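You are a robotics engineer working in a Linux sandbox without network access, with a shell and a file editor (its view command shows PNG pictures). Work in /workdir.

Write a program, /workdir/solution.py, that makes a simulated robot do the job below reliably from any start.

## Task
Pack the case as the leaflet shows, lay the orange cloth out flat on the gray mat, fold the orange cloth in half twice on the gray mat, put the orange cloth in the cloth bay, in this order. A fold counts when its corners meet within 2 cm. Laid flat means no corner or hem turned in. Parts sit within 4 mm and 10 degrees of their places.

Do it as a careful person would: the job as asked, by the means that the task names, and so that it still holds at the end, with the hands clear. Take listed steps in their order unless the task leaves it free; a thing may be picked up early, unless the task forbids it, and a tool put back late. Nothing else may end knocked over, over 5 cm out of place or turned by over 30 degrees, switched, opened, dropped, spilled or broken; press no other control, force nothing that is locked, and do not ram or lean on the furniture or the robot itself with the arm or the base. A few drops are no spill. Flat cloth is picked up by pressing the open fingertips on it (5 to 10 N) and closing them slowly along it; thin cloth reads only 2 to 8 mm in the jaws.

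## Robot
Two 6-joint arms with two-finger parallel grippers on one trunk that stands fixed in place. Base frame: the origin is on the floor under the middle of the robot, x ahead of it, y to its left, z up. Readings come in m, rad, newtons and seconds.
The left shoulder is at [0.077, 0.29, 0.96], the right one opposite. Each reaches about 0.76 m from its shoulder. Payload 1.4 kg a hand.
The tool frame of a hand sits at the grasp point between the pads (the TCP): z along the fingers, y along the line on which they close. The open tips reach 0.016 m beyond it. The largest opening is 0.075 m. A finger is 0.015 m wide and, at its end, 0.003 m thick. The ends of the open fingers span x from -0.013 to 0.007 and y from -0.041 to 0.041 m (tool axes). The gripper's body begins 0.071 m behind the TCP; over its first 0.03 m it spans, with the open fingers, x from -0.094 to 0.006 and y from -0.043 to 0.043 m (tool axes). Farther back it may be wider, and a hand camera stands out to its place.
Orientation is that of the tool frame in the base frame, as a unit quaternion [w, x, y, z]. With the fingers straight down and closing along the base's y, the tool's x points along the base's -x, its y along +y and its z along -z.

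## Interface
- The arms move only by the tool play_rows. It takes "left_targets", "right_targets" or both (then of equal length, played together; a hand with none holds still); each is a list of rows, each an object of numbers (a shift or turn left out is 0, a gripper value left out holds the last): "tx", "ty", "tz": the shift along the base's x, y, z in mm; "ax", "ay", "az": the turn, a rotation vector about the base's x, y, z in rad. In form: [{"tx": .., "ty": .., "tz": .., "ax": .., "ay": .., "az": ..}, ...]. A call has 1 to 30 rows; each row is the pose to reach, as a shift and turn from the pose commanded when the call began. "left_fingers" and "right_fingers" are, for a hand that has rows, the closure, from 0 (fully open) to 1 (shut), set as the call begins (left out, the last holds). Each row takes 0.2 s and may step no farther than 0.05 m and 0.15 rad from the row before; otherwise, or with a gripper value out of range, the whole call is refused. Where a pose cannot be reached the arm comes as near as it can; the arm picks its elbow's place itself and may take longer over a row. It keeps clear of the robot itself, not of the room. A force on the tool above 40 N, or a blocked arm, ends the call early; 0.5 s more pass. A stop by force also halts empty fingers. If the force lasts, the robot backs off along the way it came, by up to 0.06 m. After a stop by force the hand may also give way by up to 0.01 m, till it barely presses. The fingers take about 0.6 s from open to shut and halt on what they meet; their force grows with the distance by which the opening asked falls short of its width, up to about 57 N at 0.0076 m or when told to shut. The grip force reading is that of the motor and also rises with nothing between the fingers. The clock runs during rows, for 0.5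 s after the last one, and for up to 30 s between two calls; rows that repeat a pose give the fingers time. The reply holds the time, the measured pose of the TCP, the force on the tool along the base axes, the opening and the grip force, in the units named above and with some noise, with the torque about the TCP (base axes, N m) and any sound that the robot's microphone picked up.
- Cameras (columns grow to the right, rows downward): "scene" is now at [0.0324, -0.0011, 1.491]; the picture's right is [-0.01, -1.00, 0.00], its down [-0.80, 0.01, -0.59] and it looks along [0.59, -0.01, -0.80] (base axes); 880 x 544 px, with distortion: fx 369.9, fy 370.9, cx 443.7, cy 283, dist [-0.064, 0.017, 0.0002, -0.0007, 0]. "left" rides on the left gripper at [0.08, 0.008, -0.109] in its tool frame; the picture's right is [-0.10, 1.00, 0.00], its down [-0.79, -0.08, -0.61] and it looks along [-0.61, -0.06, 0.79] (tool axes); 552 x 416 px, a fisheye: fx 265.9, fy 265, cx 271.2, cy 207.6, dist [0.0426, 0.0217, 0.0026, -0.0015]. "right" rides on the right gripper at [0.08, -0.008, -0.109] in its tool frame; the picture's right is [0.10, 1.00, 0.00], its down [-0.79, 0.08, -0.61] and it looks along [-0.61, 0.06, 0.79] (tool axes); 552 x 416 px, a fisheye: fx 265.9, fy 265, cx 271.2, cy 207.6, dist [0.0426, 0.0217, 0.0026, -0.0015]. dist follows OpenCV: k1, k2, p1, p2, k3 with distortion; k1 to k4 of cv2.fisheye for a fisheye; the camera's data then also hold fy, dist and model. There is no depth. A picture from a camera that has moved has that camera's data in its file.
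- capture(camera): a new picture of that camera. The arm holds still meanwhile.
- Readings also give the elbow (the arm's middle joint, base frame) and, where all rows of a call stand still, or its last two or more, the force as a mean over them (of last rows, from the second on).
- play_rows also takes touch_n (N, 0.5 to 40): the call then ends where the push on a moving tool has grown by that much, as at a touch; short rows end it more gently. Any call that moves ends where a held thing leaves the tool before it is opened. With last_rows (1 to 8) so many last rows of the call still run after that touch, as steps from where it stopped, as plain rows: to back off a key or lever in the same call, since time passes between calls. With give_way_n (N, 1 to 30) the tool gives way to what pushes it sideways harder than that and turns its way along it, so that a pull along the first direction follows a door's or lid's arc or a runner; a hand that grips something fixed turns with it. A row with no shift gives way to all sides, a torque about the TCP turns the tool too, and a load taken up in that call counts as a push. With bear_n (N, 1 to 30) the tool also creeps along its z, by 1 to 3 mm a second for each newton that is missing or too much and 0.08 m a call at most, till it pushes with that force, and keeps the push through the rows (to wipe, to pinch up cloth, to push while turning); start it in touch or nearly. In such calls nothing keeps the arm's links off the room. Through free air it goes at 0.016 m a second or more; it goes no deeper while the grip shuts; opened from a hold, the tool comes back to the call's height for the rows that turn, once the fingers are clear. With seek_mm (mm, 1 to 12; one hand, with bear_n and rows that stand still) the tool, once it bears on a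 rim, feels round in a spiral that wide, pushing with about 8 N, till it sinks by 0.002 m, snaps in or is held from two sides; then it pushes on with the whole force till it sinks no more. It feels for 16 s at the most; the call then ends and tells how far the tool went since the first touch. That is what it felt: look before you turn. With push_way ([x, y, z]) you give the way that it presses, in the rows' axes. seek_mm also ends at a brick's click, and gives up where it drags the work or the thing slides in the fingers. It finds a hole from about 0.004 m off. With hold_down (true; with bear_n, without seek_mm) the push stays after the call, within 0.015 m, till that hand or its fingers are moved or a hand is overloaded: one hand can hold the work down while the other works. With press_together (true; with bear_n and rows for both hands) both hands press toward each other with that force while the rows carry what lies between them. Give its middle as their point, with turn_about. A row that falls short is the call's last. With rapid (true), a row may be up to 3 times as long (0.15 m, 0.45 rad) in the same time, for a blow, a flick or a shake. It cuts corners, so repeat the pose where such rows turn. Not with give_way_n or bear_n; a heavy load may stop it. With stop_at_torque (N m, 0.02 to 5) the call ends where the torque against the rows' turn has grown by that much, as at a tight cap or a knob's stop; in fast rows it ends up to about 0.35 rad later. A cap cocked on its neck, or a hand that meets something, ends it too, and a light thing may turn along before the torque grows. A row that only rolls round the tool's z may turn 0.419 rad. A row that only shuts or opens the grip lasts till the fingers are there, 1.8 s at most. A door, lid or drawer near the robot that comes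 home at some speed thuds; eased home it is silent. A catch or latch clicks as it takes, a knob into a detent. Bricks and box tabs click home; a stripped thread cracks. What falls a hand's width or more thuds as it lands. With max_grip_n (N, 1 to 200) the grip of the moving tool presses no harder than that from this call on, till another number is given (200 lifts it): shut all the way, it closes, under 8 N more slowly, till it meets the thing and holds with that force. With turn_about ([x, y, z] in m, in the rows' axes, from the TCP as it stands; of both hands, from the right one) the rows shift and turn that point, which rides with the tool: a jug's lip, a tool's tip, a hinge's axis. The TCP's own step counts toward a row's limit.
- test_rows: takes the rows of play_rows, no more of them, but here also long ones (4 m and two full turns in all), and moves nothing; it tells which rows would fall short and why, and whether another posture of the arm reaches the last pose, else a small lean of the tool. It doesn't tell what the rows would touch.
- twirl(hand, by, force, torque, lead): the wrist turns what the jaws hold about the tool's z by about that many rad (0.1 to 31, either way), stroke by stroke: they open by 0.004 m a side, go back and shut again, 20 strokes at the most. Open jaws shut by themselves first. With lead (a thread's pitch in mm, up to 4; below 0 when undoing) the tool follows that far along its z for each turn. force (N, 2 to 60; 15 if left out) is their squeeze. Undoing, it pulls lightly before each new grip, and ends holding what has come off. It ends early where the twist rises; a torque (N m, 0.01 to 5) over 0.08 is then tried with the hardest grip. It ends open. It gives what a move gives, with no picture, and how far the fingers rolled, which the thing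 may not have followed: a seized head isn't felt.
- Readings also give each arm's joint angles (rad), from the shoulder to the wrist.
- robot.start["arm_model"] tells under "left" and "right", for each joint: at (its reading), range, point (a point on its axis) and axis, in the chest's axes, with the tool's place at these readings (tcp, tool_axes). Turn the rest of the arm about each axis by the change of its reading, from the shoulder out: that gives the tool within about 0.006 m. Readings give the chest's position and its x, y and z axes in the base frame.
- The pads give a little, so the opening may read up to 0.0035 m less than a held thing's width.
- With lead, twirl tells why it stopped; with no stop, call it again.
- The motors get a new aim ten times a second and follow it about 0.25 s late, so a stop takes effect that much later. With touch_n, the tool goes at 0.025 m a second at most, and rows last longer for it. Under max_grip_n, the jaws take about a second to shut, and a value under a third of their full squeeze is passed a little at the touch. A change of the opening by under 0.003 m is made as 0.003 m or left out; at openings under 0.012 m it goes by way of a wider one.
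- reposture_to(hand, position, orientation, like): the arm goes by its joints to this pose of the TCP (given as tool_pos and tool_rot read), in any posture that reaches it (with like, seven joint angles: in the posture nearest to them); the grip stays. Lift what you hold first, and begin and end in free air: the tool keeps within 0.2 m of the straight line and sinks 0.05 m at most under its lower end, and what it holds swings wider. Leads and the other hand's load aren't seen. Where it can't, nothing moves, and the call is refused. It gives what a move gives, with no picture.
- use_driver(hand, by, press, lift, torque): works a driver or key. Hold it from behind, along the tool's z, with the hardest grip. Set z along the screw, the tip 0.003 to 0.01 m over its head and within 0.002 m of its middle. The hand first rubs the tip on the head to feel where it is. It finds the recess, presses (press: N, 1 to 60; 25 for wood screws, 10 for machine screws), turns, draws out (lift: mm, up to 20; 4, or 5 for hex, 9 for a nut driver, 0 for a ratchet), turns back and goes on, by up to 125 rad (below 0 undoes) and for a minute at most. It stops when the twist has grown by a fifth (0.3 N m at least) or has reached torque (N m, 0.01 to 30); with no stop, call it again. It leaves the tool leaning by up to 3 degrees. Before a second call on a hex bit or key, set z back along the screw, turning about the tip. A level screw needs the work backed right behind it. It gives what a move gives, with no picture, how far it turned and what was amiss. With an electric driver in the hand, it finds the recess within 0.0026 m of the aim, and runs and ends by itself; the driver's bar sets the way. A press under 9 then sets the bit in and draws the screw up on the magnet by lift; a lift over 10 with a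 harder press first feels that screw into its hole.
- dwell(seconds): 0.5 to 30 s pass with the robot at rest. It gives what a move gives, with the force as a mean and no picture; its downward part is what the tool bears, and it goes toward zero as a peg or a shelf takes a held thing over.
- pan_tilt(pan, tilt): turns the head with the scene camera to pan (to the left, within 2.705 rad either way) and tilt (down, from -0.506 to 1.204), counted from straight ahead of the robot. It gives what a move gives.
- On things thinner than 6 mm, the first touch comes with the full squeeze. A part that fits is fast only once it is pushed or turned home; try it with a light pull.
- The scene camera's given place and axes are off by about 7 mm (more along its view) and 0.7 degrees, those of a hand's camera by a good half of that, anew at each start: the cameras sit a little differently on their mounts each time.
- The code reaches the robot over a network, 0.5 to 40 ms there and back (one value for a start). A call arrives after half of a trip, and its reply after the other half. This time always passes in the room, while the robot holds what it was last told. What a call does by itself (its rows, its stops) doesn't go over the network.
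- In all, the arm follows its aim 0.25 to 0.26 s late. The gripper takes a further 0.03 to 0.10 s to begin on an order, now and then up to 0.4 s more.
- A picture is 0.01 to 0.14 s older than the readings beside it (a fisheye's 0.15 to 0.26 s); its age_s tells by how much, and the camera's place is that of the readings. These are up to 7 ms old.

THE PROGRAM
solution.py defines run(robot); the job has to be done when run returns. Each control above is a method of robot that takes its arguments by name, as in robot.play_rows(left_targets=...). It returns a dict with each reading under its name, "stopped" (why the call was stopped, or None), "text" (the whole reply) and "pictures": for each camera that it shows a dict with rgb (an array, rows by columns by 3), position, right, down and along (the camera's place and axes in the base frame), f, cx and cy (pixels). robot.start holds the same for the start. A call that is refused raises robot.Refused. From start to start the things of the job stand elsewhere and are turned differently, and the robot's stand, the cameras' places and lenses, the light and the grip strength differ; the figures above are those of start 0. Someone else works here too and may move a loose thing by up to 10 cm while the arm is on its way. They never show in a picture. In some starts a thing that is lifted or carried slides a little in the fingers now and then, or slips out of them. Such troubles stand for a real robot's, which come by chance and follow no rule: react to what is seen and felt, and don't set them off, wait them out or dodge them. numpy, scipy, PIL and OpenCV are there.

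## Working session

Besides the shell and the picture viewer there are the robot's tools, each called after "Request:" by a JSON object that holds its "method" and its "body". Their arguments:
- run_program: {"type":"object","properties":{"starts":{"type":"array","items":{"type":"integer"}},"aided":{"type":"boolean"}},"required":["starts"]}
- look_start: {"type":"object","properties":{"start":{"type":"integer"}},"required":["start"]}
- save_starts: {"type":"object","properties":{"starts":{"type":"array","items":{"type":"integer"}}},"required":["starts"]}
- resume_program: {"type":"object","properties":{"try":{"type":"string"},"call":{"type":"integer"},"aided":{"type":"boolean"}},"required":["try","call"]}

Start 0 reads:
time: 0.0
left_tool_pos: [0.307, 0.1275, 0.9702]
left_tool_rot: [0.0, 0.003, 1.0, -0.006]
left_contact_force: [0.0, -1.2, -0.2]
left_ft_torque: [-0.03, 0.0, 0.03]
left_gripper_width: 0.075
left_gripper_force: 0.1
left_joint angles: [0.531, 0.248, 0.0, 1.585, 1.304, 1.56, 0.524]
left_elbow: [0.1328, 0.2571, 1.216]
right_tool_pos: [0.2486, -0.482, 0.9898]
right_tool_rot: [0.001, 0.002, 1.0, -0.008]
right_contact_force: [0.6, 0.1, 0.2]
right_ft_torque: [0.0, 0.04, 0.0]
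right_gripper_width: 0.075
right_gripper_force: 0.0
right_joint angles: [-0.658, 0.079, 0.0, 1.703, 1.349, 1.581, -0.654]
right_elbow: [0.0921, -0.3251, 1.223]
chest position: [-0.0001, 0.0001, 0.9601]
chest axes: [[1.0, -0.0002, 0.0], [0.0002, 1.0, 0.0], [0.0, 0.0, 1.0]]
head pan, tilt: [-0.014, 0.934]
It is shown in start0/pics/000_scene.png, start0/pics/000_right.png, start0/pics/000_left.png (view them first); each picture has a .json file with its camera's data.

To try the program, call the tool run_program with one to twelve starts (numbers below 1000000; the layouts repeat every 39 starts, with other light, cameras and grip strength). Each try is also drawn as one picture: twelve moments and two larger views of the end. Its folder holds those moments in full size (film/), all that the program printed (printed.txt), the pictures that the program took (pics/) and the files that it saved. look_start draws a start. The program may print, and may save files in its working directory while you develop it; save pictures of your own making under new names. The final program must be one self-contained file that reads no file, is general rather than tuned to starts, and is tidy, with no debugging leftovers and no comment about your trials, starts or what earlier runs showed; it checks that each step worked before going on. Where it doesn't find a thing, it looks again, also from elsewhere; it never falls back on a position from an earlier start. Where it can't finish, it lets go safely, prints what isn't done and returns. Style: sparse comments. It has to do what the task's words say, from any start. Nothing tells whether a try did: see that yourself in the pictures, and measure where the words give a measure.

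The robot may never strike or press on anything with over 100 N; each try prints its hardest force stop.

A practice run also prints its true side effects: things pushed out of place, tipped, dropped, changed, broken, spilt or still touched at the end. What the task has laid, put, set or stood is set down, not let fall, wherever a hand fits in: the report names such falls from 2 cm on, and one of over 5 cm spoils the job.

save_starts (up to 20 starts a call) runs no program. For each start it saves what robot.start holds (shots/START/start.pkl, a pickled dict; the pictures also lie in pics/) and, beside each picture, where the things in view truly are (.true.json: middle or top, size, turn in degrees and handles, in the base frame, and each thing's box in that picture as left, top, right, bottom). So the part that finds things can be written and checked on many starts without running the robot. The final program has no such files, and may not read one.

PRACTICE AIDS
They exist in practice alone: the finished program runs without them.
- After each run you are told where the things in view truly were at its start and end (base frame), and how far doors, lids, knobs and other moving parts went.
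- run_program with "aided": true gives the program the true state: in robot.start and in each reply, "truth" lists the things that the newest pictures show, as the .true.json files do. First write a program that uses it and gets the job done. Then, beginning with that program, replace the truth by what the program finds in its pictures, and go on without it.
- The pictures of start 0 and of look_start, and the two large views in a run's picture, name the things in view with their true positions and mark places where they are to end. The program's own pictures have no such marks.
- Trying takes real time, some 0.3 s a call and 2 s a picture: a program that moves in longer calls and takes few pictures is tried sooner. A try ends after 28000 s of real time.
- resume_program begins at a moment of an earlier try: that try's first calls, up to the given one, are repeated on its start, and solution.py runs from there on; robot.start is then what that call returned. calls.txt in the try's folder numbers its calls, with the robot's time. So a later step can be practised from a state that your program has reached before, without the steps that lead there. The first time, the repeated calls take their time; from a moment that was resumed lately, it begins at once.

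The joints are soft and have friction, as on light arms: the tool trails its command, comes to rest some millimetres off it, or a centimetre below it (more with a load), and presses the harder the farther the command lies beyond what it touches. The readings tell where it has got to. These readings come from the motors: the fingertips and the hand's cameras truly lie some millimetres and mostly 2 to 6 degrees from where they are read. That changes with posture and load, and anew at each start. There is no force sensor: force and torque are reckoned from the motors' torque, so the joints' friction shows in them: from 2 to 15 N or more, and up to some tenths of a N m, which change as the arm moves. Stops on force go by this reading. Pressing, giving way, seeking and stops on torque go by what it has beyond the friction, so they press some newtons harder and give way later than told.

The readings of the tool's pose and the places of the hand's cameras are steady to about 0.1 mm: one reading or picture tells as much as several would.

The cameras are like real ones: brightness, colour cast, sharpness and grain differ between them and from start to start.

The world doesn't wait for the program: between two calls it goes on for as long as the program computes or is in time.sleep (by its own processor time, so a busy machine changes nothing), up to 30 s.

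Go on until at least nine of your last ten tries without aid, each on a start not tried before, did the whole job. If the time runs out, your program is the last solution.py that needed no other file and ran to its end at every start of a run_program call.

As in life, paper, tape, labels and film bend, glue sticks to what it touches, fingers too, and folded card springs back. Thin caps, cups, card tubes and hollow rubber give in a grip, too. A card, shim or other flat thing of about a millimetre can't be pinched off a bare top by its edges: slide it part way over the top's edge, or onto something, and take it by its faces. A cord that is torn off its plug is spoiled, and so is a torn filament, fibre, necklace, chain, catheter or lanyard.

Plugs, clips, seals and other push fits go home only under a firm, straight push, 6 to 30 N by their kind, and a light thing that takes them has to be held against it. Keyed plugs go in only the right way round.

```bash
cd /workdir; ls -laR . | head -50; nproc; free -g; python3 -c "import cv2, scipy, numpy; print(cv2.__version__, scipy.__version__, numpy.__version__)"; python3 --version; pip list 2>/dev/null
```

```text
.:
total 16
drwxr-xr-x  4 agent agent 4096 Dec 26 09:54 .
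drwxr-xr-x 22 root  root  4096 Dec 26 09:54 ..
drwxr-xr-x  2 agent agent 4096 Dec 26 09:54 pics
drwxr-xr-x  3 agent agent 4096 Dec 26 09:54 start0

./pics:
total 8
drwxr-xr-x 2 agent agent 4096 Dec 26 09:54 .
drwxr-xr-x 4 agent agent 4096 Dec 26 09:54 ..

./start0:
total 12
drwxr-xr-x 3 agent agent 4096 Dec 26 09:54 .
drwxr-xr-x 4 agent agent 4096 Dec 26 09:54 ..
drwxr-xr-x 2 agent agent 4096 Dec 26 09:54 pics

./start0/pics:
total 1468
drwxr-xr-x 2 agent agent   4096 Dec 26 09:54 .
drwxr-xr-x 3 agent agent   4096 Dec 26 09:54 ..
-rw-r--r-- 1 agent agent    276 Jan  1  1970 000_left.json
-rw-r--r-- 1 agent agent 355052 Jan  1  1970 000_left.png
-rw-r--r-- 1 agent agent    276 Jan  1  1970 000_right.json
-rw-r--r-- 1 agent agent 400800 Jan  1  1970 000_right.png
-rw-r--r-- 1 agent agent    274 Jan  1  1970 000_scene.json
-rw-r--r-- 1 agent agent 724186 Jan  1  1970 000_scene.png
2
               total        used        free      shared  buff/cache   available
Mem:               3           0           3           0           0           3
Swap:              0           0           0
4.12.0 1.16.1 2.3.5
Python 3.13.15
```

View /workdir/start0/pics/000_scene.png

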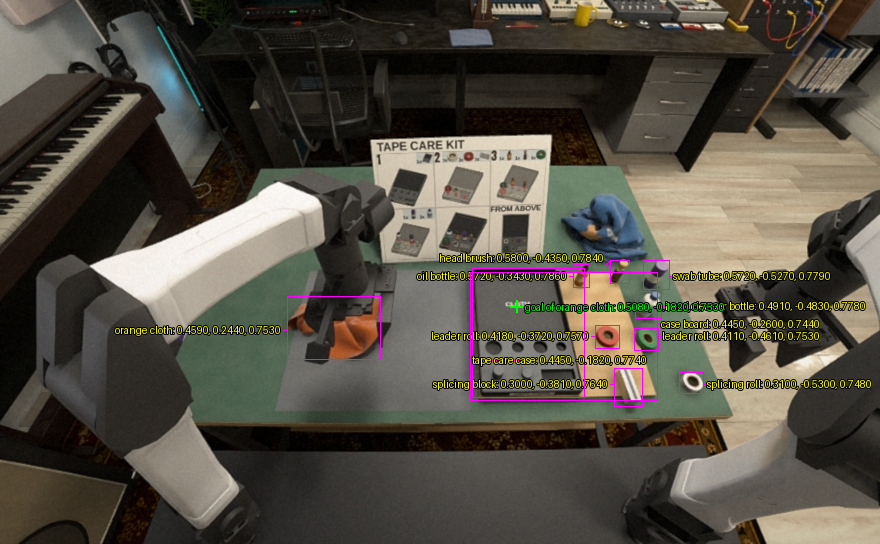

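View /workdir/start0/pics/000_right.png

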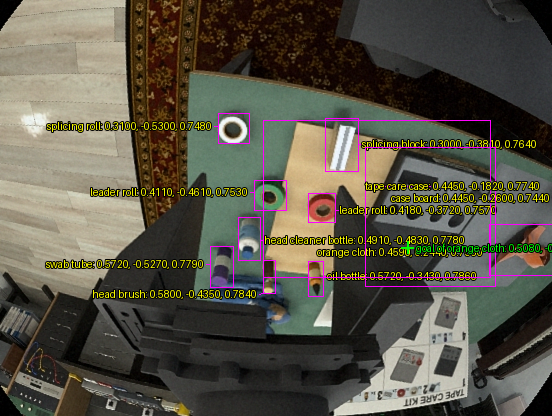

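View /workdir/start0/pics/000_left.png

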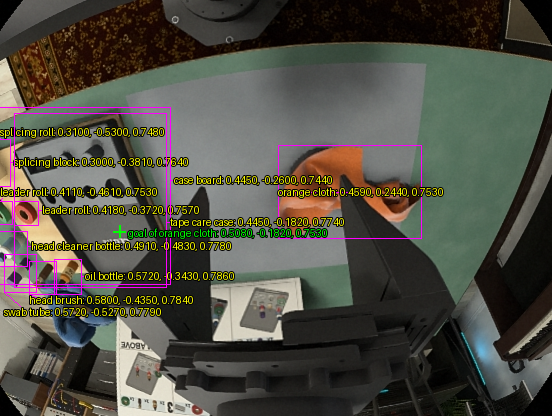

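Request:
{"method": "save_starts", "body": {"starts": [0,1,2,3,4,5,6,7,8,9,10,11,12,13,14,15,16,17,18,19]}}

```text
shots/0: start.pkl, pics/000_scene.true.json, pics/000_right.true.json, pics/000_left.true.json
shots/1: start.pkl, pics/000_scene.true.json, pics/000_right.true.json, pics/000_left.true.json
shots/2: start.pkl, pics/000_scene.true.json, pics/000_right.true.json, pics/000_left.true.json
shots/3: start.pkl, pics/000_scene.true.json, pics/000_right.true.json, pics/000_left.true.json
shots/4: start.pkl, pics/000_scene.true.json, pics/000_right.true.json, pics/000_left.true.json
shots/5: start.pkl, pics/000_scene.true.json, pics/000_right.true.json, pics/000_left.true.json
shots/6: start.pkl, pics/000_scene.true.json, pics/000_right.true.json, pics/000_left.true.json
shots/7: start.pkl, pics/000_scene.true.json, pics/000_right.true.json, pics/000_left.true.json
shots/8: start.pkl, pics/000_scene.true.json, pics/000_right.true.json, pics/000_left.true.json
shots/9: start.pkl, pics/000_scene.true.json, pics/000_right.true.json, pics/000_left.true.json
shots/10: start.pkl, pics/000_scene.true.json, pics/000_right.true.json, pics/000_left.true.json
shots/11: start.pkl, pics/000_scene.true.json, pics/000_right.true.json, pics/000_left.true.json
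shots/12: start.pkl, pics/000_scene.true.json, pics/000_right.true.json, pics/000_left.true.json
shots/13: start.pkl, pics/000_scene.true.json, pics/000_right.true.json, pics/000_left.true.json
shots/14: start.pkl, pics/000_scene.true.json, pics/000_right.true.json, pics/000_left.true.json
shots/15: start.pkl, pics/000_scene.true.json, pics/000_right.true.json, pics/000_left.true.json
shots/16: start.pkl, pics/000_scene.true.json, pics/000_right.true.json, pics/000_left.true.json
shots/17: start.pkl, pics/000_scene.true.json, pics/000_right.true.json, pics/000_left.true.json
shots/18: start.pkl, pics/000_scene.true.json, pics/000_right.true.json, pics/000_left.true.json
shots/19: start.pkl, pics/000_scene.true.json, pics/000_right.true.json, pics/000_left.true.json
```

```bash
cd /workdir; cat start0/pics/*.json; ls -R shots | head -40; ls pics | head
```

```text
{"position": [0.2271, 0.1364, 1.0796], "right": [0.1043, 0.9945, -0.0118], "down": [0.7866, -0.0753, 0.6129], "along": [0.6086, -0.0732, -0.7901], "f": 265.9, "cx": 271.2, "cy": 207.6, "fy": 265.0, "dist": [0.0426, 0.0217, 0.0026, -0.0015], "model": "fisheye", "age_s": 0.228}{"position": [0.1681, -0.4881, 1.1001], "right": [-0.0949, 0.9954, -0.0151], "down": [0.7862, 0.0842, 0.6123], "along": [0.6107, 0.0462, -0.7906], "f": 265.9, "cx": 271.2, "cy": 207.6, "fy": 265.0, "dist": [0.0426, 0.0217, 0.0026, -0.0015], "model": "fisheye", "age_s": 0.233}{"position": [0.0324, -0.0011, 1.491], "right": [-0.0136, -0.9999, 0.0], "down": [-0.804, 0.011, -0.5945], "along": [0.5945, -0.0081, -0.8041], "f": 369.9, "cx": 443.7, "cy": 283.0, "fy": 370.9, "dist": [-0.064, 0.017, 0.0002, -0.0007, 0], "model": "radial", "age_s": 0.097}shots:
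0
1
10
11
12
13
14
15
16
17
18
19
2
3
4
5
6
7
8
9

shots/0:
pics
start.pkl

shots/0/pics:
000_left.json
000_left.png
000_left.true.json
000_right.json
000_right.png
000_right.true.json
000_scene.json
000_scene.png
000_scene.true.json

shots/1:
pics
start.pkl
```

Request:
{"method": "save_starts", "body": {"starts": [20,21,22,23,24,25,26,27,28,29,30,31,32,33,34,35,36,37,38]}}

```text
shots/20: start.pkl, pics/000_scene.true.json, pics/000_right.true.json, pics/000_left.true.json
shots/21: start.pkl, pics/000_scene.true.json, pics/000_right.true.json, pics/000_left.true.json
shots/22: start.pkl, pics/000_scene.true.json, pics/000_right.true.json, pics/000_left.true.json
shots/23: start.pkl, pics/000_scene.true.json, pics/000_right.true.json, pics/000_left.true.json
shots/24: start.pkl, pics/000_scene.true.json, pics/000_right.true.json, pics/000_left.true.json
shots/25: start.pkl, pics/000_scene.true.json, pics/000_right.true.json, pics/000_left.true.json
shots/26: start.pkl, pics/000_scene.true.json, pics/000_right.true.json, pics/000_left.true.json
shots/27: start.pkl, pics/000_scene.true.json, pics/000_right.true.json, pics/000_left.true.json
shots/28: start.pkl, pics/000_scene.true.json, pics/000_right.true.json, pics/000_left.true.json
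shots/29: start.pkl, pics/000_scene.true.json, pics/000_right.true.json, pics/000_left.true.json
shots/30: start.pkl, pics/000_scene.true.json, pics/000_right.true.json, pics/000_left.true.json
shots/31: start.pkl, pics/000_scene.true.json, pics/000_right.true.json, pics/000_left.true.json
shots/32: start.pkl, pics/000_scene.true.json, pics/000_right.true.json, pics/000_left.true.json
shots/33: start.pkl, pics/000_scene.true.json, pics/000_right.true.json, pics/000_left.true.json
shots/34: start.pkl, pics/000_scene.true.json, pics/000_right.true.json, pics/000_left.true.json
shots/35: start.pkl, pics/000_scene.true.json, pics/000_right.true.json, pics/000_left.true.json
shots/36: start.pkl, pics/000_scene.true.json, pics/000_right.true.json, pics/000_left.true.json
shots/37: start.pkl, pics/000_scene.true.json, pics/000_right.true.json, pics/000_left.true.json
shots/38: start.pkl, pics/000_scene.true.json, pics/000_right.true.json, pics/000_left.true.json
```

```bash
cd /workdir; cat shots/0/pics/000_scene.true.json; echo; python3 -c "
import pickle
s=pickle.load(open('shots/0/start.pkl','rb'))
for k,v in s.items():
    if k=='pictures':
        for c,p in v.items(): print(c,{a:(b if a!='rgb' else b.shape) for a,b in p.items()})
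    else: print(k,':',v)
"
```

```text
{"time_s": 0.0, "things": [{"name": "splicing block", "centre": [0.3, -0.381, 0.764], "size": [0.068, 0.022, 0.03], "yaw": 5.0, "tilt": 0, "foot_top_z": [0.749, 0.779], "box": [614, 368, 642, 406]}, {"name": "leader roll", "centre": [0.418, -0.372, 0.757], "size": [0.048, 0.048, 0.016], "yaw": 75.0, "tilt": 0, "foot_top_z": [0.749, 0.765], "box": [595, 325, 619, 348]}, {"name": "leader roll", "centre": [0.411, -0.461, 0.753], "size": [0.048, 0.048, 0.016], "yaw": 178.0, "tilt": 13, "foot_top_z": [0.74, 0.767], "box": [634, 328, 658, 350]}, {"name": "splicing roll", "centre": [0.31, -0.53, 0.748], "size": [0.04, 0.04, 0.016], "yaw": -111.0, "tilt": 0, "foot_top_z": [0.74, 0.756], "box": [679, 372, 703, 393]}, {"name": "head brush", "centre": [0.58, -0.435, 0.784], "size": [0.021, 0.021, 0.07], "yaw": 35.0, "tilt": 0, "foot_top_z": [0.749, 0.819], "box": [610, 260, 629, 283]}, {"name": "oil bottle", "centre": [0.572, -0.343, 0.786], "size": [0.024, 0.024, 0.074], "yaw": -160.0, "tilt": 0, "foot_top_z": [0.749, 0.823], "box": [573, 264, 589, 287]}, {"name": "head cleaner bottle", "centre": [0.491, -0.483, 0.778], "size": [0.034, 0.034, 0.076], "yaw": -9.0, "tilt": 0, "foot_top_z": [0.74, 0.816], "box": [635, 291, 661, 318]}, {"name": "swab tube", "centre": [0.572, -0.527, 0.779], "size": [0.03, 0.03, 0.078], "yaw": 74.0, "tilt": 0, "foot_top_z": [0.74, 0.818], "box": [643, 260, 669, 289]}, {"name": "orange cloth", "centre": [0.459, 0.244, 0.753], "corners": [[0.539, 0.15, 0.746], [0.507, 0.333, 0.758], [0.447, 0.353, 0.746], [0.407, 0.147, 0.769]], "top_z": 0.791, "own_corners": [[0.447, 0.353, 0.746], [0.47, 0.293, 0.741], [0.539, 0.15, 0.746], [0.383, 0.254, 0.741]], "lies_open": 0.29, "box": [287, 296, 380, 359]}, {"name": "gray mat",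 "top": [0.445, 0.14, 0.74], "size": [0.4, 0.36], "yaw": -90.0}, {"name": "cloth bay", "top": [0.508, -0.182, 0.753], "size": [0.196, 0.176], "yaw": -90.0}, {"name": "case board", "centre": [0.445, -0.26, 0.744], "size": [0.37, 0.32, 0.009], "yaw": -90.0, "tilt": 0, "foot_top_z": [0.74, 0.749], "box": [470, 272, 657, 400]}, {"name": "tape care case", "centre": [0.445, -0.182, 0.774], "size": [0.206, 0.312, 0.05], "yaw": -90.0, "tilt": 0, "foot_top_z": [0.749, 0.799], "box": [472, 268, 584, 397]}]}
stopped : None
text : time: 0.0
left_tool_pos: [0.307, 0.1275, 0.9702]
left_tool_rot: [0.0, 0.003, 1.0, -0.006]
left_contact_force: [0.0, -1.2, -0.2]
left_ft_torque: [-0.03, 0.0, 0.03]
left_gripper_width: 0.075
left_gripper_force: 0.1
left_joint angles: [0.531, 0.248, 0.0, 1.585, 1.304, 1.56, 0.524]
left_elbow: [0.1328, 0.2571, 1.216]
right_tool_pos: [0.2486, -0.482, 0.9898]
right_tool_rot: [0.001, 0.002, 1.0, -0.008]
right_contact_force: [0.6, 0.1, 0.2]
right_ft_torque: [0.0, 0.04, 0.0]
right_gripper_width: 0.075
right_gripper_force: 0.0
right_joint angles: [-0.658, 0.079, 0.0, 1.703, 1.349, 1.581, -0.654]
right_elbow: [0.0921, -0.3251, 1.223]
chest position: [-0.0001, 0.0001, 0.9601]
chest axes: [[1.0, -0.0002, 0.0], [0.0002, 1.0, 0.0], [0.0, 0.0, 1.0]]
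head pan, tilt: [-0.014, 0.934]
time : 0.0
left_tool_pos : [0.307, 0.1275, 0.9702]
left_tool_rot : [0.0, 0.003, 1.0, -0.006]
left_contact_force : [0.0, -1.2, -0.2]
left_ft_torque : [-0.03, 0.0, 0.03]
left_gripper_width : 0.075
left_gripper_force : 0.1
left_joint angles : [0.531, 0.248, 0.0, 1.585, 1.304, 1.56, 0.524]
left_elbow : [0.1328, 0.2571, 1.216]
right_tool_pos : [0.2486, -0.482, 0.9898]
right_tool_rot : [0.001, 0.002, 1.0, -0.008]
right_contact_force : [0.6, 0.1, 0.2]
right_ft_torque : [0.0, 0.04, 0.0]
right_gripper_width : 0.075
right_gripper_force : 0.0
right_joint angles : [-0.658, 0.079, 0.0, 1.703, 1.349, 1.581, -0.654]
right_elbow : [0.0921, -0.3251, 1.223]
chest position : [-0.0001, 0.0001, 0.9601]
chest axes : [[1.0, -0.0002, 0.0], [0.0002, 1.0, 0.0], [0.0, 0.0, 1.0]]
head pan, tilt : [-0.014, 0.934]
scene {'position': array([ 3.240e-02, -1.100e-03,  1.491e+00]), 'right': array([-0.0136, -0.9999,  0.    ]), 'down': array([-0.804 ,  0.011 , -0.5945]), 'along': array([ 0.5945, -0.0081, -0.8041]), 'f': 369.9, 'cx': 443.7, 'cy': 283.0, 'fy': 370.9, 'dist': array([-0.064 ,  0.017 ,  0.0002, -0.0007,  0.    ]), 'model': 'radial', 'age_s': 0.097, 'rgb': (544, 880, 3)}
right {'position': array([ 0.1681, -0.4881,  1.1001]), 'right': array([-0.0949,  0.9954, -0.0151]), 'down': array([0.7862, 0.0842, 0.6123]), 'along': array([ 0.6107,  0.0462, -0.7906]), 'f': 265.9, 'cx': 271.2, 'cy': 207.6, 'fy': 265.0, 'dist': array([ 0.0426,  0.0217,  0.0026, -0.0015]), 'model': 'fisheye', 'age_s': 0.233, 'rgb': (416, 552, 3)}
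left {'position': array([0.2271, 0.1364, 1.0796]), 'right': array([ 0.1043,  0.9945, -0.0118]), 'down': array([ 0.7866, -0.0753,  0.6129]), 'along': array([ 0.6086, -0.0732, -0.7901]), 'f': 265.9, 'cx': 271.2, 'cy': 207.6, 'fy': 265.0, 'dist': array([ 0.0426,  0.0217,  0.0026, -0.0015]), 'model': 'fisheye', 'age_s': 0.228, 'rgb': (416, 552, 3)}
arm_model : {'left': {'at': [0.53058, 0.24819, 0.0, 1.58424, 1.30394, 1.56067, 0.52342], 'range': [[-2.58309, 3.01942], [-1.53589, 2.05949], [0.0, 0.0], [0.03491, 3.05433], [-1.53589, 1.53589], [0.03491, 3.10669], [-2.05949, 2.05949]], 'point': [[0.06, 0.3, -0.0409], [0.0772, 0.2899, 0.0], [0.0772, 0.2899, 0.0], [0.1332, 0.257, 0.2559], [0.3507, 0.1294, 0.2505], [0.3851, 0.1093, 0.1767], [0.351, 0.1288, 0.1412]], 'axis': [[0.0, 0.0, -1.0], [0.506, 0.8625, 0.0], [0.0, 0.0, 0.0], [0.506, 0.8625, 0.0], [0.506, 0.8625, 0.0], [0.8625, -0.506, 0.0052], [0.0007, 0.0114, 0.9999]], 'slides': [False, False, False, False, False, False, False], 'tcp': [0.3069, 0.1277, 0.0102], 'tool_axes': [[-1.0, 0.0072, 0.0006], [0.0072, 0.9999, -0.0114], [-0.0007, -0.0114, -0.9999]]}, 'right': {'at': [-0.65799, 0.07889, 0.0, 1.70414, 1.34879, 1.58197, -0.65537], 'range': [[-2.58309, 3.01942], [-1.53589, 2.05949], [0.0, 0.0], [0.03491, 3.05433], [-1.53589, 1.53589], [0.03491, 3.10669], [-2.05949, 2.05949]], 'point': [[0.06, -0.3, -0.0409], [0.0758, -0.3122, 0.0], [0.0758, -0.3122, 0.0], [0.0923, -0.3249, 0.2632], [0.2918, -0.4791, 0.2703], [0.3236, -0.5037, 0.1966], [0.2924, -0.4801, 0.161]], 'axis': [[0.0, 0.0, 1.0], [0.6115, 0.7912, 0.0], [0.0, 0.0, 0.0], [0.6115, 0.7912, 0.0], [0.6115, 0.7912, 0.0], [-0.7912, 0.6115, -0.0098], [0.0009, -0.0149, -0.9999]], 'slides': [False, False, False, False, False, False, False], 'tcp': [0.2485, -0.4819, 0.0299], 'tool_axes':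 [[-1.0, 0.0027, -0.001], [0.0027, 0.9999, -0.0149], [0.0009, -0.0149, -0.9999]]}}
```

```bash
cd /workdir; mkdir -p v; python3 -c "
import cv2, numpy as np
im=cv2.imread('shots/0/pics/000_scene.png')
a=cv2.resize(im[120:280,360:570],None,fx=5,fy=5,interpolation=cv2.INTER_CUBIC)
cv2.imwrite('v/a.png',a)
a=cv2.resize(im[240:420,450:720],None,fx=4,fy=4,interpolation=cv2.INTER_CUBIC)
cv2.imwrite('v/b.png',a)
ims=[cv2.imread(f'shots/{i}/pics/000_scene.png')[100:460,120:780] for i in range(1,7)]
cv2.imwrite('v/c.png',np.vstack([np.hstack(ims[i:i+2]) for i in (0,2,4)]))
"
```

```text
(no output)
```

View /workdir/v/a.png

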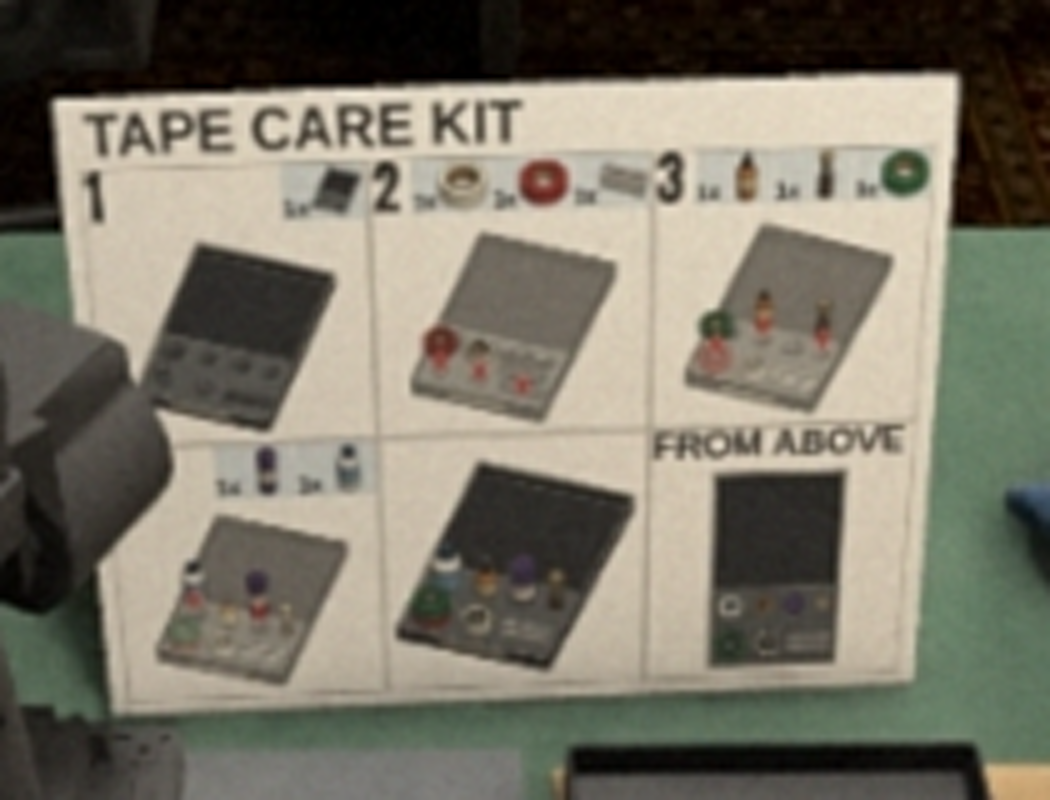

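View /workdir/v/b.png

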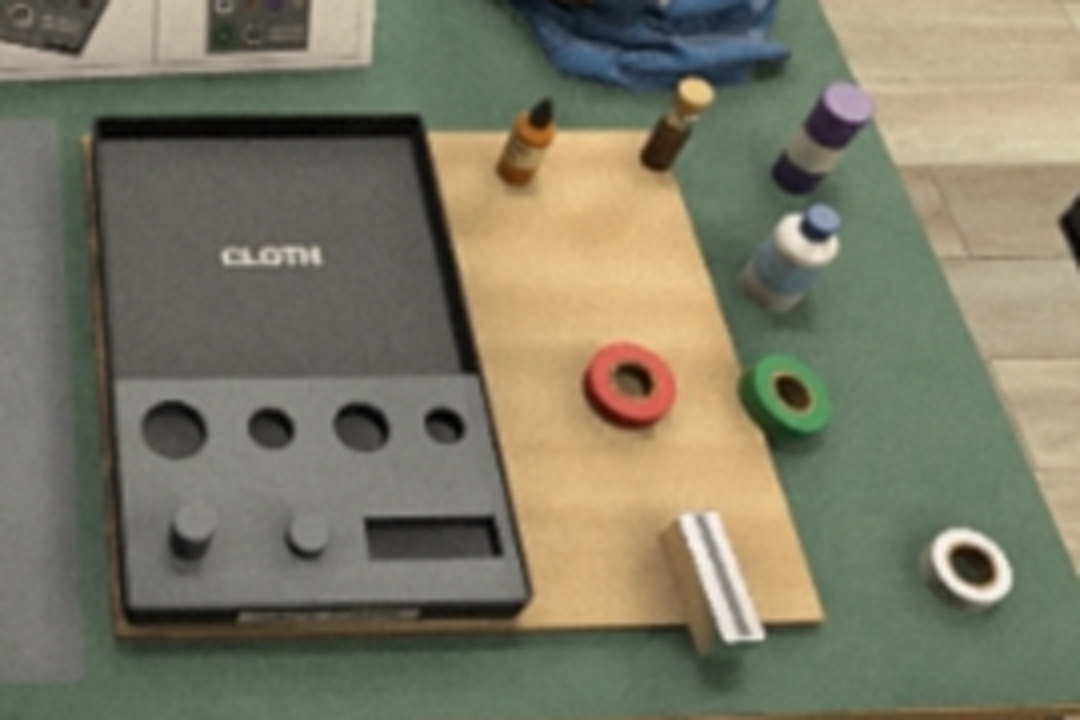

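View /workdir/v/c.png

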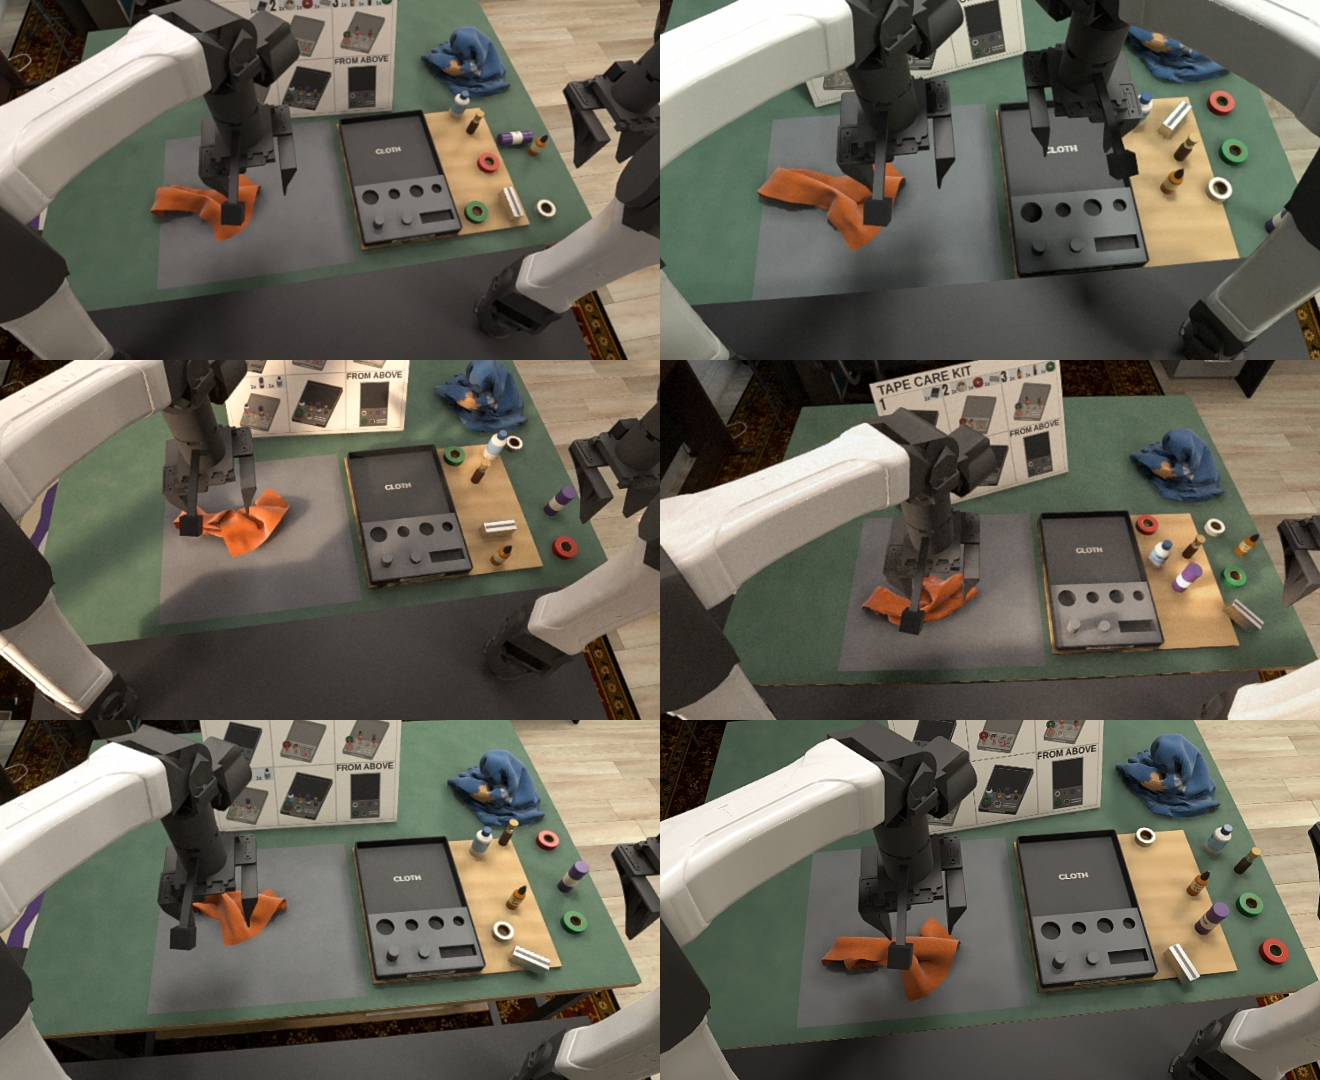

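```bash
cd /workdir; python3 -c "
import json,pickle,numpy as np
np.set_printoptions(precision=3,suppress=True,linewidth=200)
for i in range(39):
    T={}
    for c in ('scene','left','right'):
        for k,t in enumerate(json.load(open(f'shots/{i}/pics/000_{c}.true.json'))['things']):
            T.setdefault((t['name'],tuple(t.get('centre',t.get('top')))),t)
    s=pickle.load(open(f'shots/{i}/start.pkl','rb'))
    o=f'{i:2d} '
    for (n,c),t in T.items():
        if n in('tape care case','gray mat'): o+=f'{n[:4]} {c} {t[\"yaw\"]} {t[\"size\"]} '
    o+=str([(n,t['tilt']) for (n,c),t in T.items() if t.get('tilt',0)>2])
    print(o, len(T), s['head pan, tilt'], s['chest position'])
"
```

```text
 0 gray (0.445, 0.14, 0.74) -90.0 [0.4, 0.36] tape (0.445, -0.182, 0.774) -90.0 [0.206, 0.312, 0.05] [('leader roll', 13)] 13 [-0.014, 0.934] [-0.0001, 0.0001, 0.9601]
 1 gray (0.395, 0.09, 0.74) -90.0 [0.4, 0.36] tape (0.395, -0.232, 0.774) -90.0 [0.206, 0.312, 0.05] [('swab tube', 90)] 13 [-0.152, 1.096] [-0.0, -0.0002, 0.96]
 2 gray (0.345, 0.14, 0.74) -90.0 [0.4, 0.36] tape (0.345, -0.182, 0.774) -90.0 [0.206, 0.312, 0.05] [] 14 [-0.101, 1.129] [0.0, -0.0001, 0.9599]
 3 gray (0.395, 0.09, 0.74) -90.0 [0.4, 0.36] tape (0.395, -0.232, 0.774) -90.0 [0.206, 0.312, 0.05] [] 13 [-0.134, 1.138] [0.0001, -0.0, 0.9601]
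 4 gray (0.395, 0.09, 0.74) -90.0 [0.4, 0.36] tape (0.395, -0.232, 0.774) -90.0 [0.206, 0.312, 0.05] [('splicing block', 11)] 13 [-0.026, 1.012] [-0.0001, 0.0001, 0.96]
 5 gray (0.445, 0.09, 0.74) -90.0 [0.4, 0.36] tape (0.445, -0.232, 0.774) -90.0 [0.206, 0.312, 0.05] [] 13 [-0.093, 1.033] [0.0, -0.0002, 0.9601]
 6 gray (0.395, 0.09, 0.74) -90.0 [0.4, 0.36] tape (0.395, -0.232, 0.774) -90.0 [0.206, 0.312, 0.05] [] 13 [-0.105, 1.08] [-0.0001, 0.0001, 0.9599]
 7 gray (0.395, 0.04, 0.74) -90.0 [0.4, 0.36] tape (0.395, -0.282, 0.774) -90.0 [0.206, 0.312, 0.05] [('splicing roll', 17)] 13 [-0.25, 1.114] [-0.0001, 0.0001, 0.96]
 8 gray (0.345, 0.19, 0.74) -90.0 [0.4, 0.36] tape (0.345, -0.132, 0.774) -90.0 [0.206, 0.312, 0.05] [('splicing block', 13)] 15 [0.009, 1.103] [-0.0002, 0.0002, 0.96]
 9 gray (0.345, 0.09, 0.74) -90.0 [0.4, 0.36] tape (0.345, -0.232, 0.774) -90.0 [0.206, 0.312, 0.05] [] 14 [-0.157, 1.14] [0.0002, -0.0001, 0.96]
10 gray (0.395, 0.09, 0.74) -90.0 [0.4, 0.36] tape (0.395, -0.232, 0.774) -90.0 [0.206, 0.312, 0.05] [] 13 [-0.164, 1.023] [0.0001, -0.0001, 0.9599]
11 gray (0.345, -0.01, 0.74) -90.0 [0.4, 0.36] tape (0.345, -0.332, 0.774) -90.0 [0.206, 0.312, 0.05] [('leader roll', 19)] 14 [-0.206, 1.03] [0.0001, -0.0001, 0.96]
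12 gray (0.395, 0.09, 0.74) -90.0 [0.4, 0.36] tape (0.395, -0.232, 0.774) -90.0 [0.206, 0.312, 0.05] [] 13 [-0.187, 1.145] [0.0001, 0.0001, 0.9601]
13 gray (0.395, 0.04, 0.74) -90.0 [0.4, 0.36] tape (0.395, -0.282, 0.774) -90.0 [0.206, 0.312, 0.05] [] 13 [-0.145, 1.094] [-0.0001, 0.0001, 0.96]
14 gray (0.395, 0.09, 0.74) -90.0 [0.4, 0.36] tape (0.395, -0.232, 0.774) -90.0 [0.206, 0.312, 0.05] [('swab tube', 89)] 13 [-0.161, 1.059] [0.0002, -0.0, 0.96]
15 gray (0.395, 0.14, 0.74) -90.0 [0.4, 0.36] tape (0.395, -0.182, 0.774) -90.0 [0.206, 0.312, 0.05] [] 14 [-0.035, 1.056] [0.0, 0.0001, 0.9601]
16 gray (0.345, 0.04, 0.74) -90.0 [0.4, 0.36] tape (0.345, -0.282, 0.774) -90.0 [0.206, 0.312, 0.05] [] 14 [-0.204, 1.129] [-0.0001, 0.0001, 0.96]
17 gray (0.395, 0.09, 0.74) -90.0 [0.4, 0.36] tape (0.395, -0.232, 0.774) -90.0 [0.206, 0.312, 0.05] [] 13 [-0.07, 1.051] [0.0001, -0.0001, 0.9601]
18 gray (0.395, 0.09, 0.74) -90.0 [0.4, 0.36] tape (0.395, -0.232, 0.774) -90.0 [0.206, 0.312, 0.05] [] 13 [-0.068, 1.047] [-0.0001, -0.0001, 0.96]
19 gray (0.445, 0.14, 0.74) -90.0 [0.4, 0.36] tape (0.445, -0.182, 0.774) -90.0 [0.206, 0.312, 0.05] [('leader roll', 22)] 13 [-0.054, 1.023] [0.0, -0.0001, 0.9601]
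20 gray (0.395, 0.09, 0.74) -90.0 [0.4, 0.36] tape (0.395, -0.232, 0.774) -90.0 [0.206, 0.312, 0.05] [] 13 [-0.115, 1.07] [0.0, 0.0, 0.9598]
21 gray (0.395, 0.09, 0.74) -90.0 [0.4, 0.36] tape (0.395, -0.232, 0.774) -90.0 [0.206, 0.312, 0.05] [] 14 [-0.134, 1.073] [-0.0, 0.0002, 0.9602]
22 gray (0.395, 0.09, 0.74) -90.0 [0.4, 0.36] tape (0.395, -0.232, 0.774) -90.0 [0.206, 0.312, 0.05] [] 13 [-0.26, 1.201] [-0.0001, -0.0001, 0.96]
23 gray (0.345, 0.14, 0.74) -90.0 [0.4, 0.36] tape (0.345, -0.182, 0.774) -90.0 [0.206, 0.312, 0.05] [] 15 [0.101, 0.976] [-0.0, 0.0, 0.96]
24 gray (0.395, 0.09, 0.74) -90.0 [0.4, 0.36] tape (0.395, -0.232, 0.774) -90.0 [0.206, 0.312, 0.05] [] 13 [-0.115, 1.131] [0.0, 0.0, 0.96]
25 gray (0.395, 0.09, 0.74) -90.0 [0.4, 0.36] tape (0.395, -0.232, 0.774) -90.0 [0.206, 0.312, 0.05] [('splicing block', 10)] 14 [-0.106, 1.065] [0.0, -0.0002, 0.9601]
26 gray (0.345, 0.14, 0.74) -90.0 [0.4, 0.36] tape (0.345, -0.182, 0.774) -90.0 [0.206, 0.312, 0.05] [] 14 [0.03, 1.086] [0.0001, -0.0, 0.9601]
27 gray (0.345, 0.04, 0.74) -90.0 [0.4, 0.36] tape (0.345, -0.282, 0.774) -90.0 [0.206, 0.312, 0.05] [] 14 [-0.185, 1.134] [-0.0002, -0.0001, 0.96]
28 gray (0.395, 0.09, 0.74) -90.0 [0.4, 0.36] tape (0.395, -0.232, 0.774) -90.0 [0.206, 0.312, 0.05] [] 13 [-0.291, 1.201] [-0.0001, 0.0, 0.96]
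29 gray (0.345, 0.09, 0.74) -90.0 [0.4, 0.36] tape (0.345, -0.232, 0.774) -90.0 [0.206, 0.312, 0.05] [] 14 [-0.138, 1.112] [-0.0, 0.0002, 0.9599]
30 gray (0.395, 0.14, 0.74) -90.0 [0.4, 0.36] tape (0.395, -0.182, 0.774) -90.0 [0.206, 0.312, 0.05] [] 13 [-0.106, 1.073] [0.0003, -0.0001, 0.96]
31 gray (0.395, 0.04, 0.74) -90.0 [0.4, 0.36] tape (0.395, -0.282, 0.774) -90.0 [0.206, 0.312, 0.05] [] 13 [-0.272, 1.059] [0.0, -0.0001, 0.9601]
32 gray (0.345, 0.04, 0.74) -90.0 [0.4, 0.36] tape (0.345, -0.282, 0.774) -90.0 [0.206, 0.312, 0.05] [('swab tube', 90)] 13 [-0.194, 1.136] [-0.0, -0.0, 0.9601]
33 gray (0.345, 0.14, 0.74) -90.0 [0.4, 0.36] tape (0.345, -0.182, 0.774) -90.0 [0.206, 0.312, 0.05] [('splicing block', 90)] 15 [0.014, 1.094] [-0.0001, -0.0001, 0.96]
34 gray (0.395, 0.09, 0.74) -90.0 [0.4, 0.36] tape (0.395, -0.232, 0.774) -90.0 [0.206, 0.312, 0.05] [] 13 [-0.049, 1.112] [-0.0, 0.0, 0.96]
35 gray (0.395, 0.09, 0.74) -90.0 [0.4, 0.36] tape (0.395, -0.232, 0.774) -90.0 [0.206, 0.312, 0.05] [('head brush', 90)] 13 [-0.147, 1.1] [-0.0, 0.0, 0.96]
36 gray (0.345, 0.04, 0.74) -90.0 [0.4, 0.36] tape (0.345, -0.282, 0.774) -90.0 [0.206, 0.312, 0.05] [('swab tube', 89)] 14 [-0.258, 1.129] [-0.0002, 0.0001, 0.96]
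37 gray (0.395, 0.19, 0.74) -90.0 [0.4, 0.36] tape (0.395, -0.132, 0.774) -90.0 [0.206, 0.312, 0.05] [] 14 [0.133, 1.047] [0.0001, 0.0001, 0.96]
38 gray (0.345, 0.14, 0.74) -90.0 [0.4, 0.36] tape (0.345, -0.182, 0.774) -90.0 [0.206, 0.312, 0.05] [] 14 [-0.129, 0.979] [-0.0002, 0.0, 0.96]
```

```bash
cd /workdir; python3 -c "
import cv2, numpy as np
for k,st in enumerate((7,23)):
    ims=[cv2.resize(cv2.imread(f'shots/{i}/pics/000_scene.png'),None,fx=.55,fy=.55,interpolation=cv2.INTER_AREA) for i in range(st,st+16)]
    for j,im in enumerate(ims): cv2.putText(im,str(st+j),(5,25),0,.8,(0,255,255),2)
    cv2.imwrite(f'v/c{k}.png',np.vstack([np.hstack(ims[i:i+4]) for i in (0,4,8,12)]))
"
```

```text
(no output)
```

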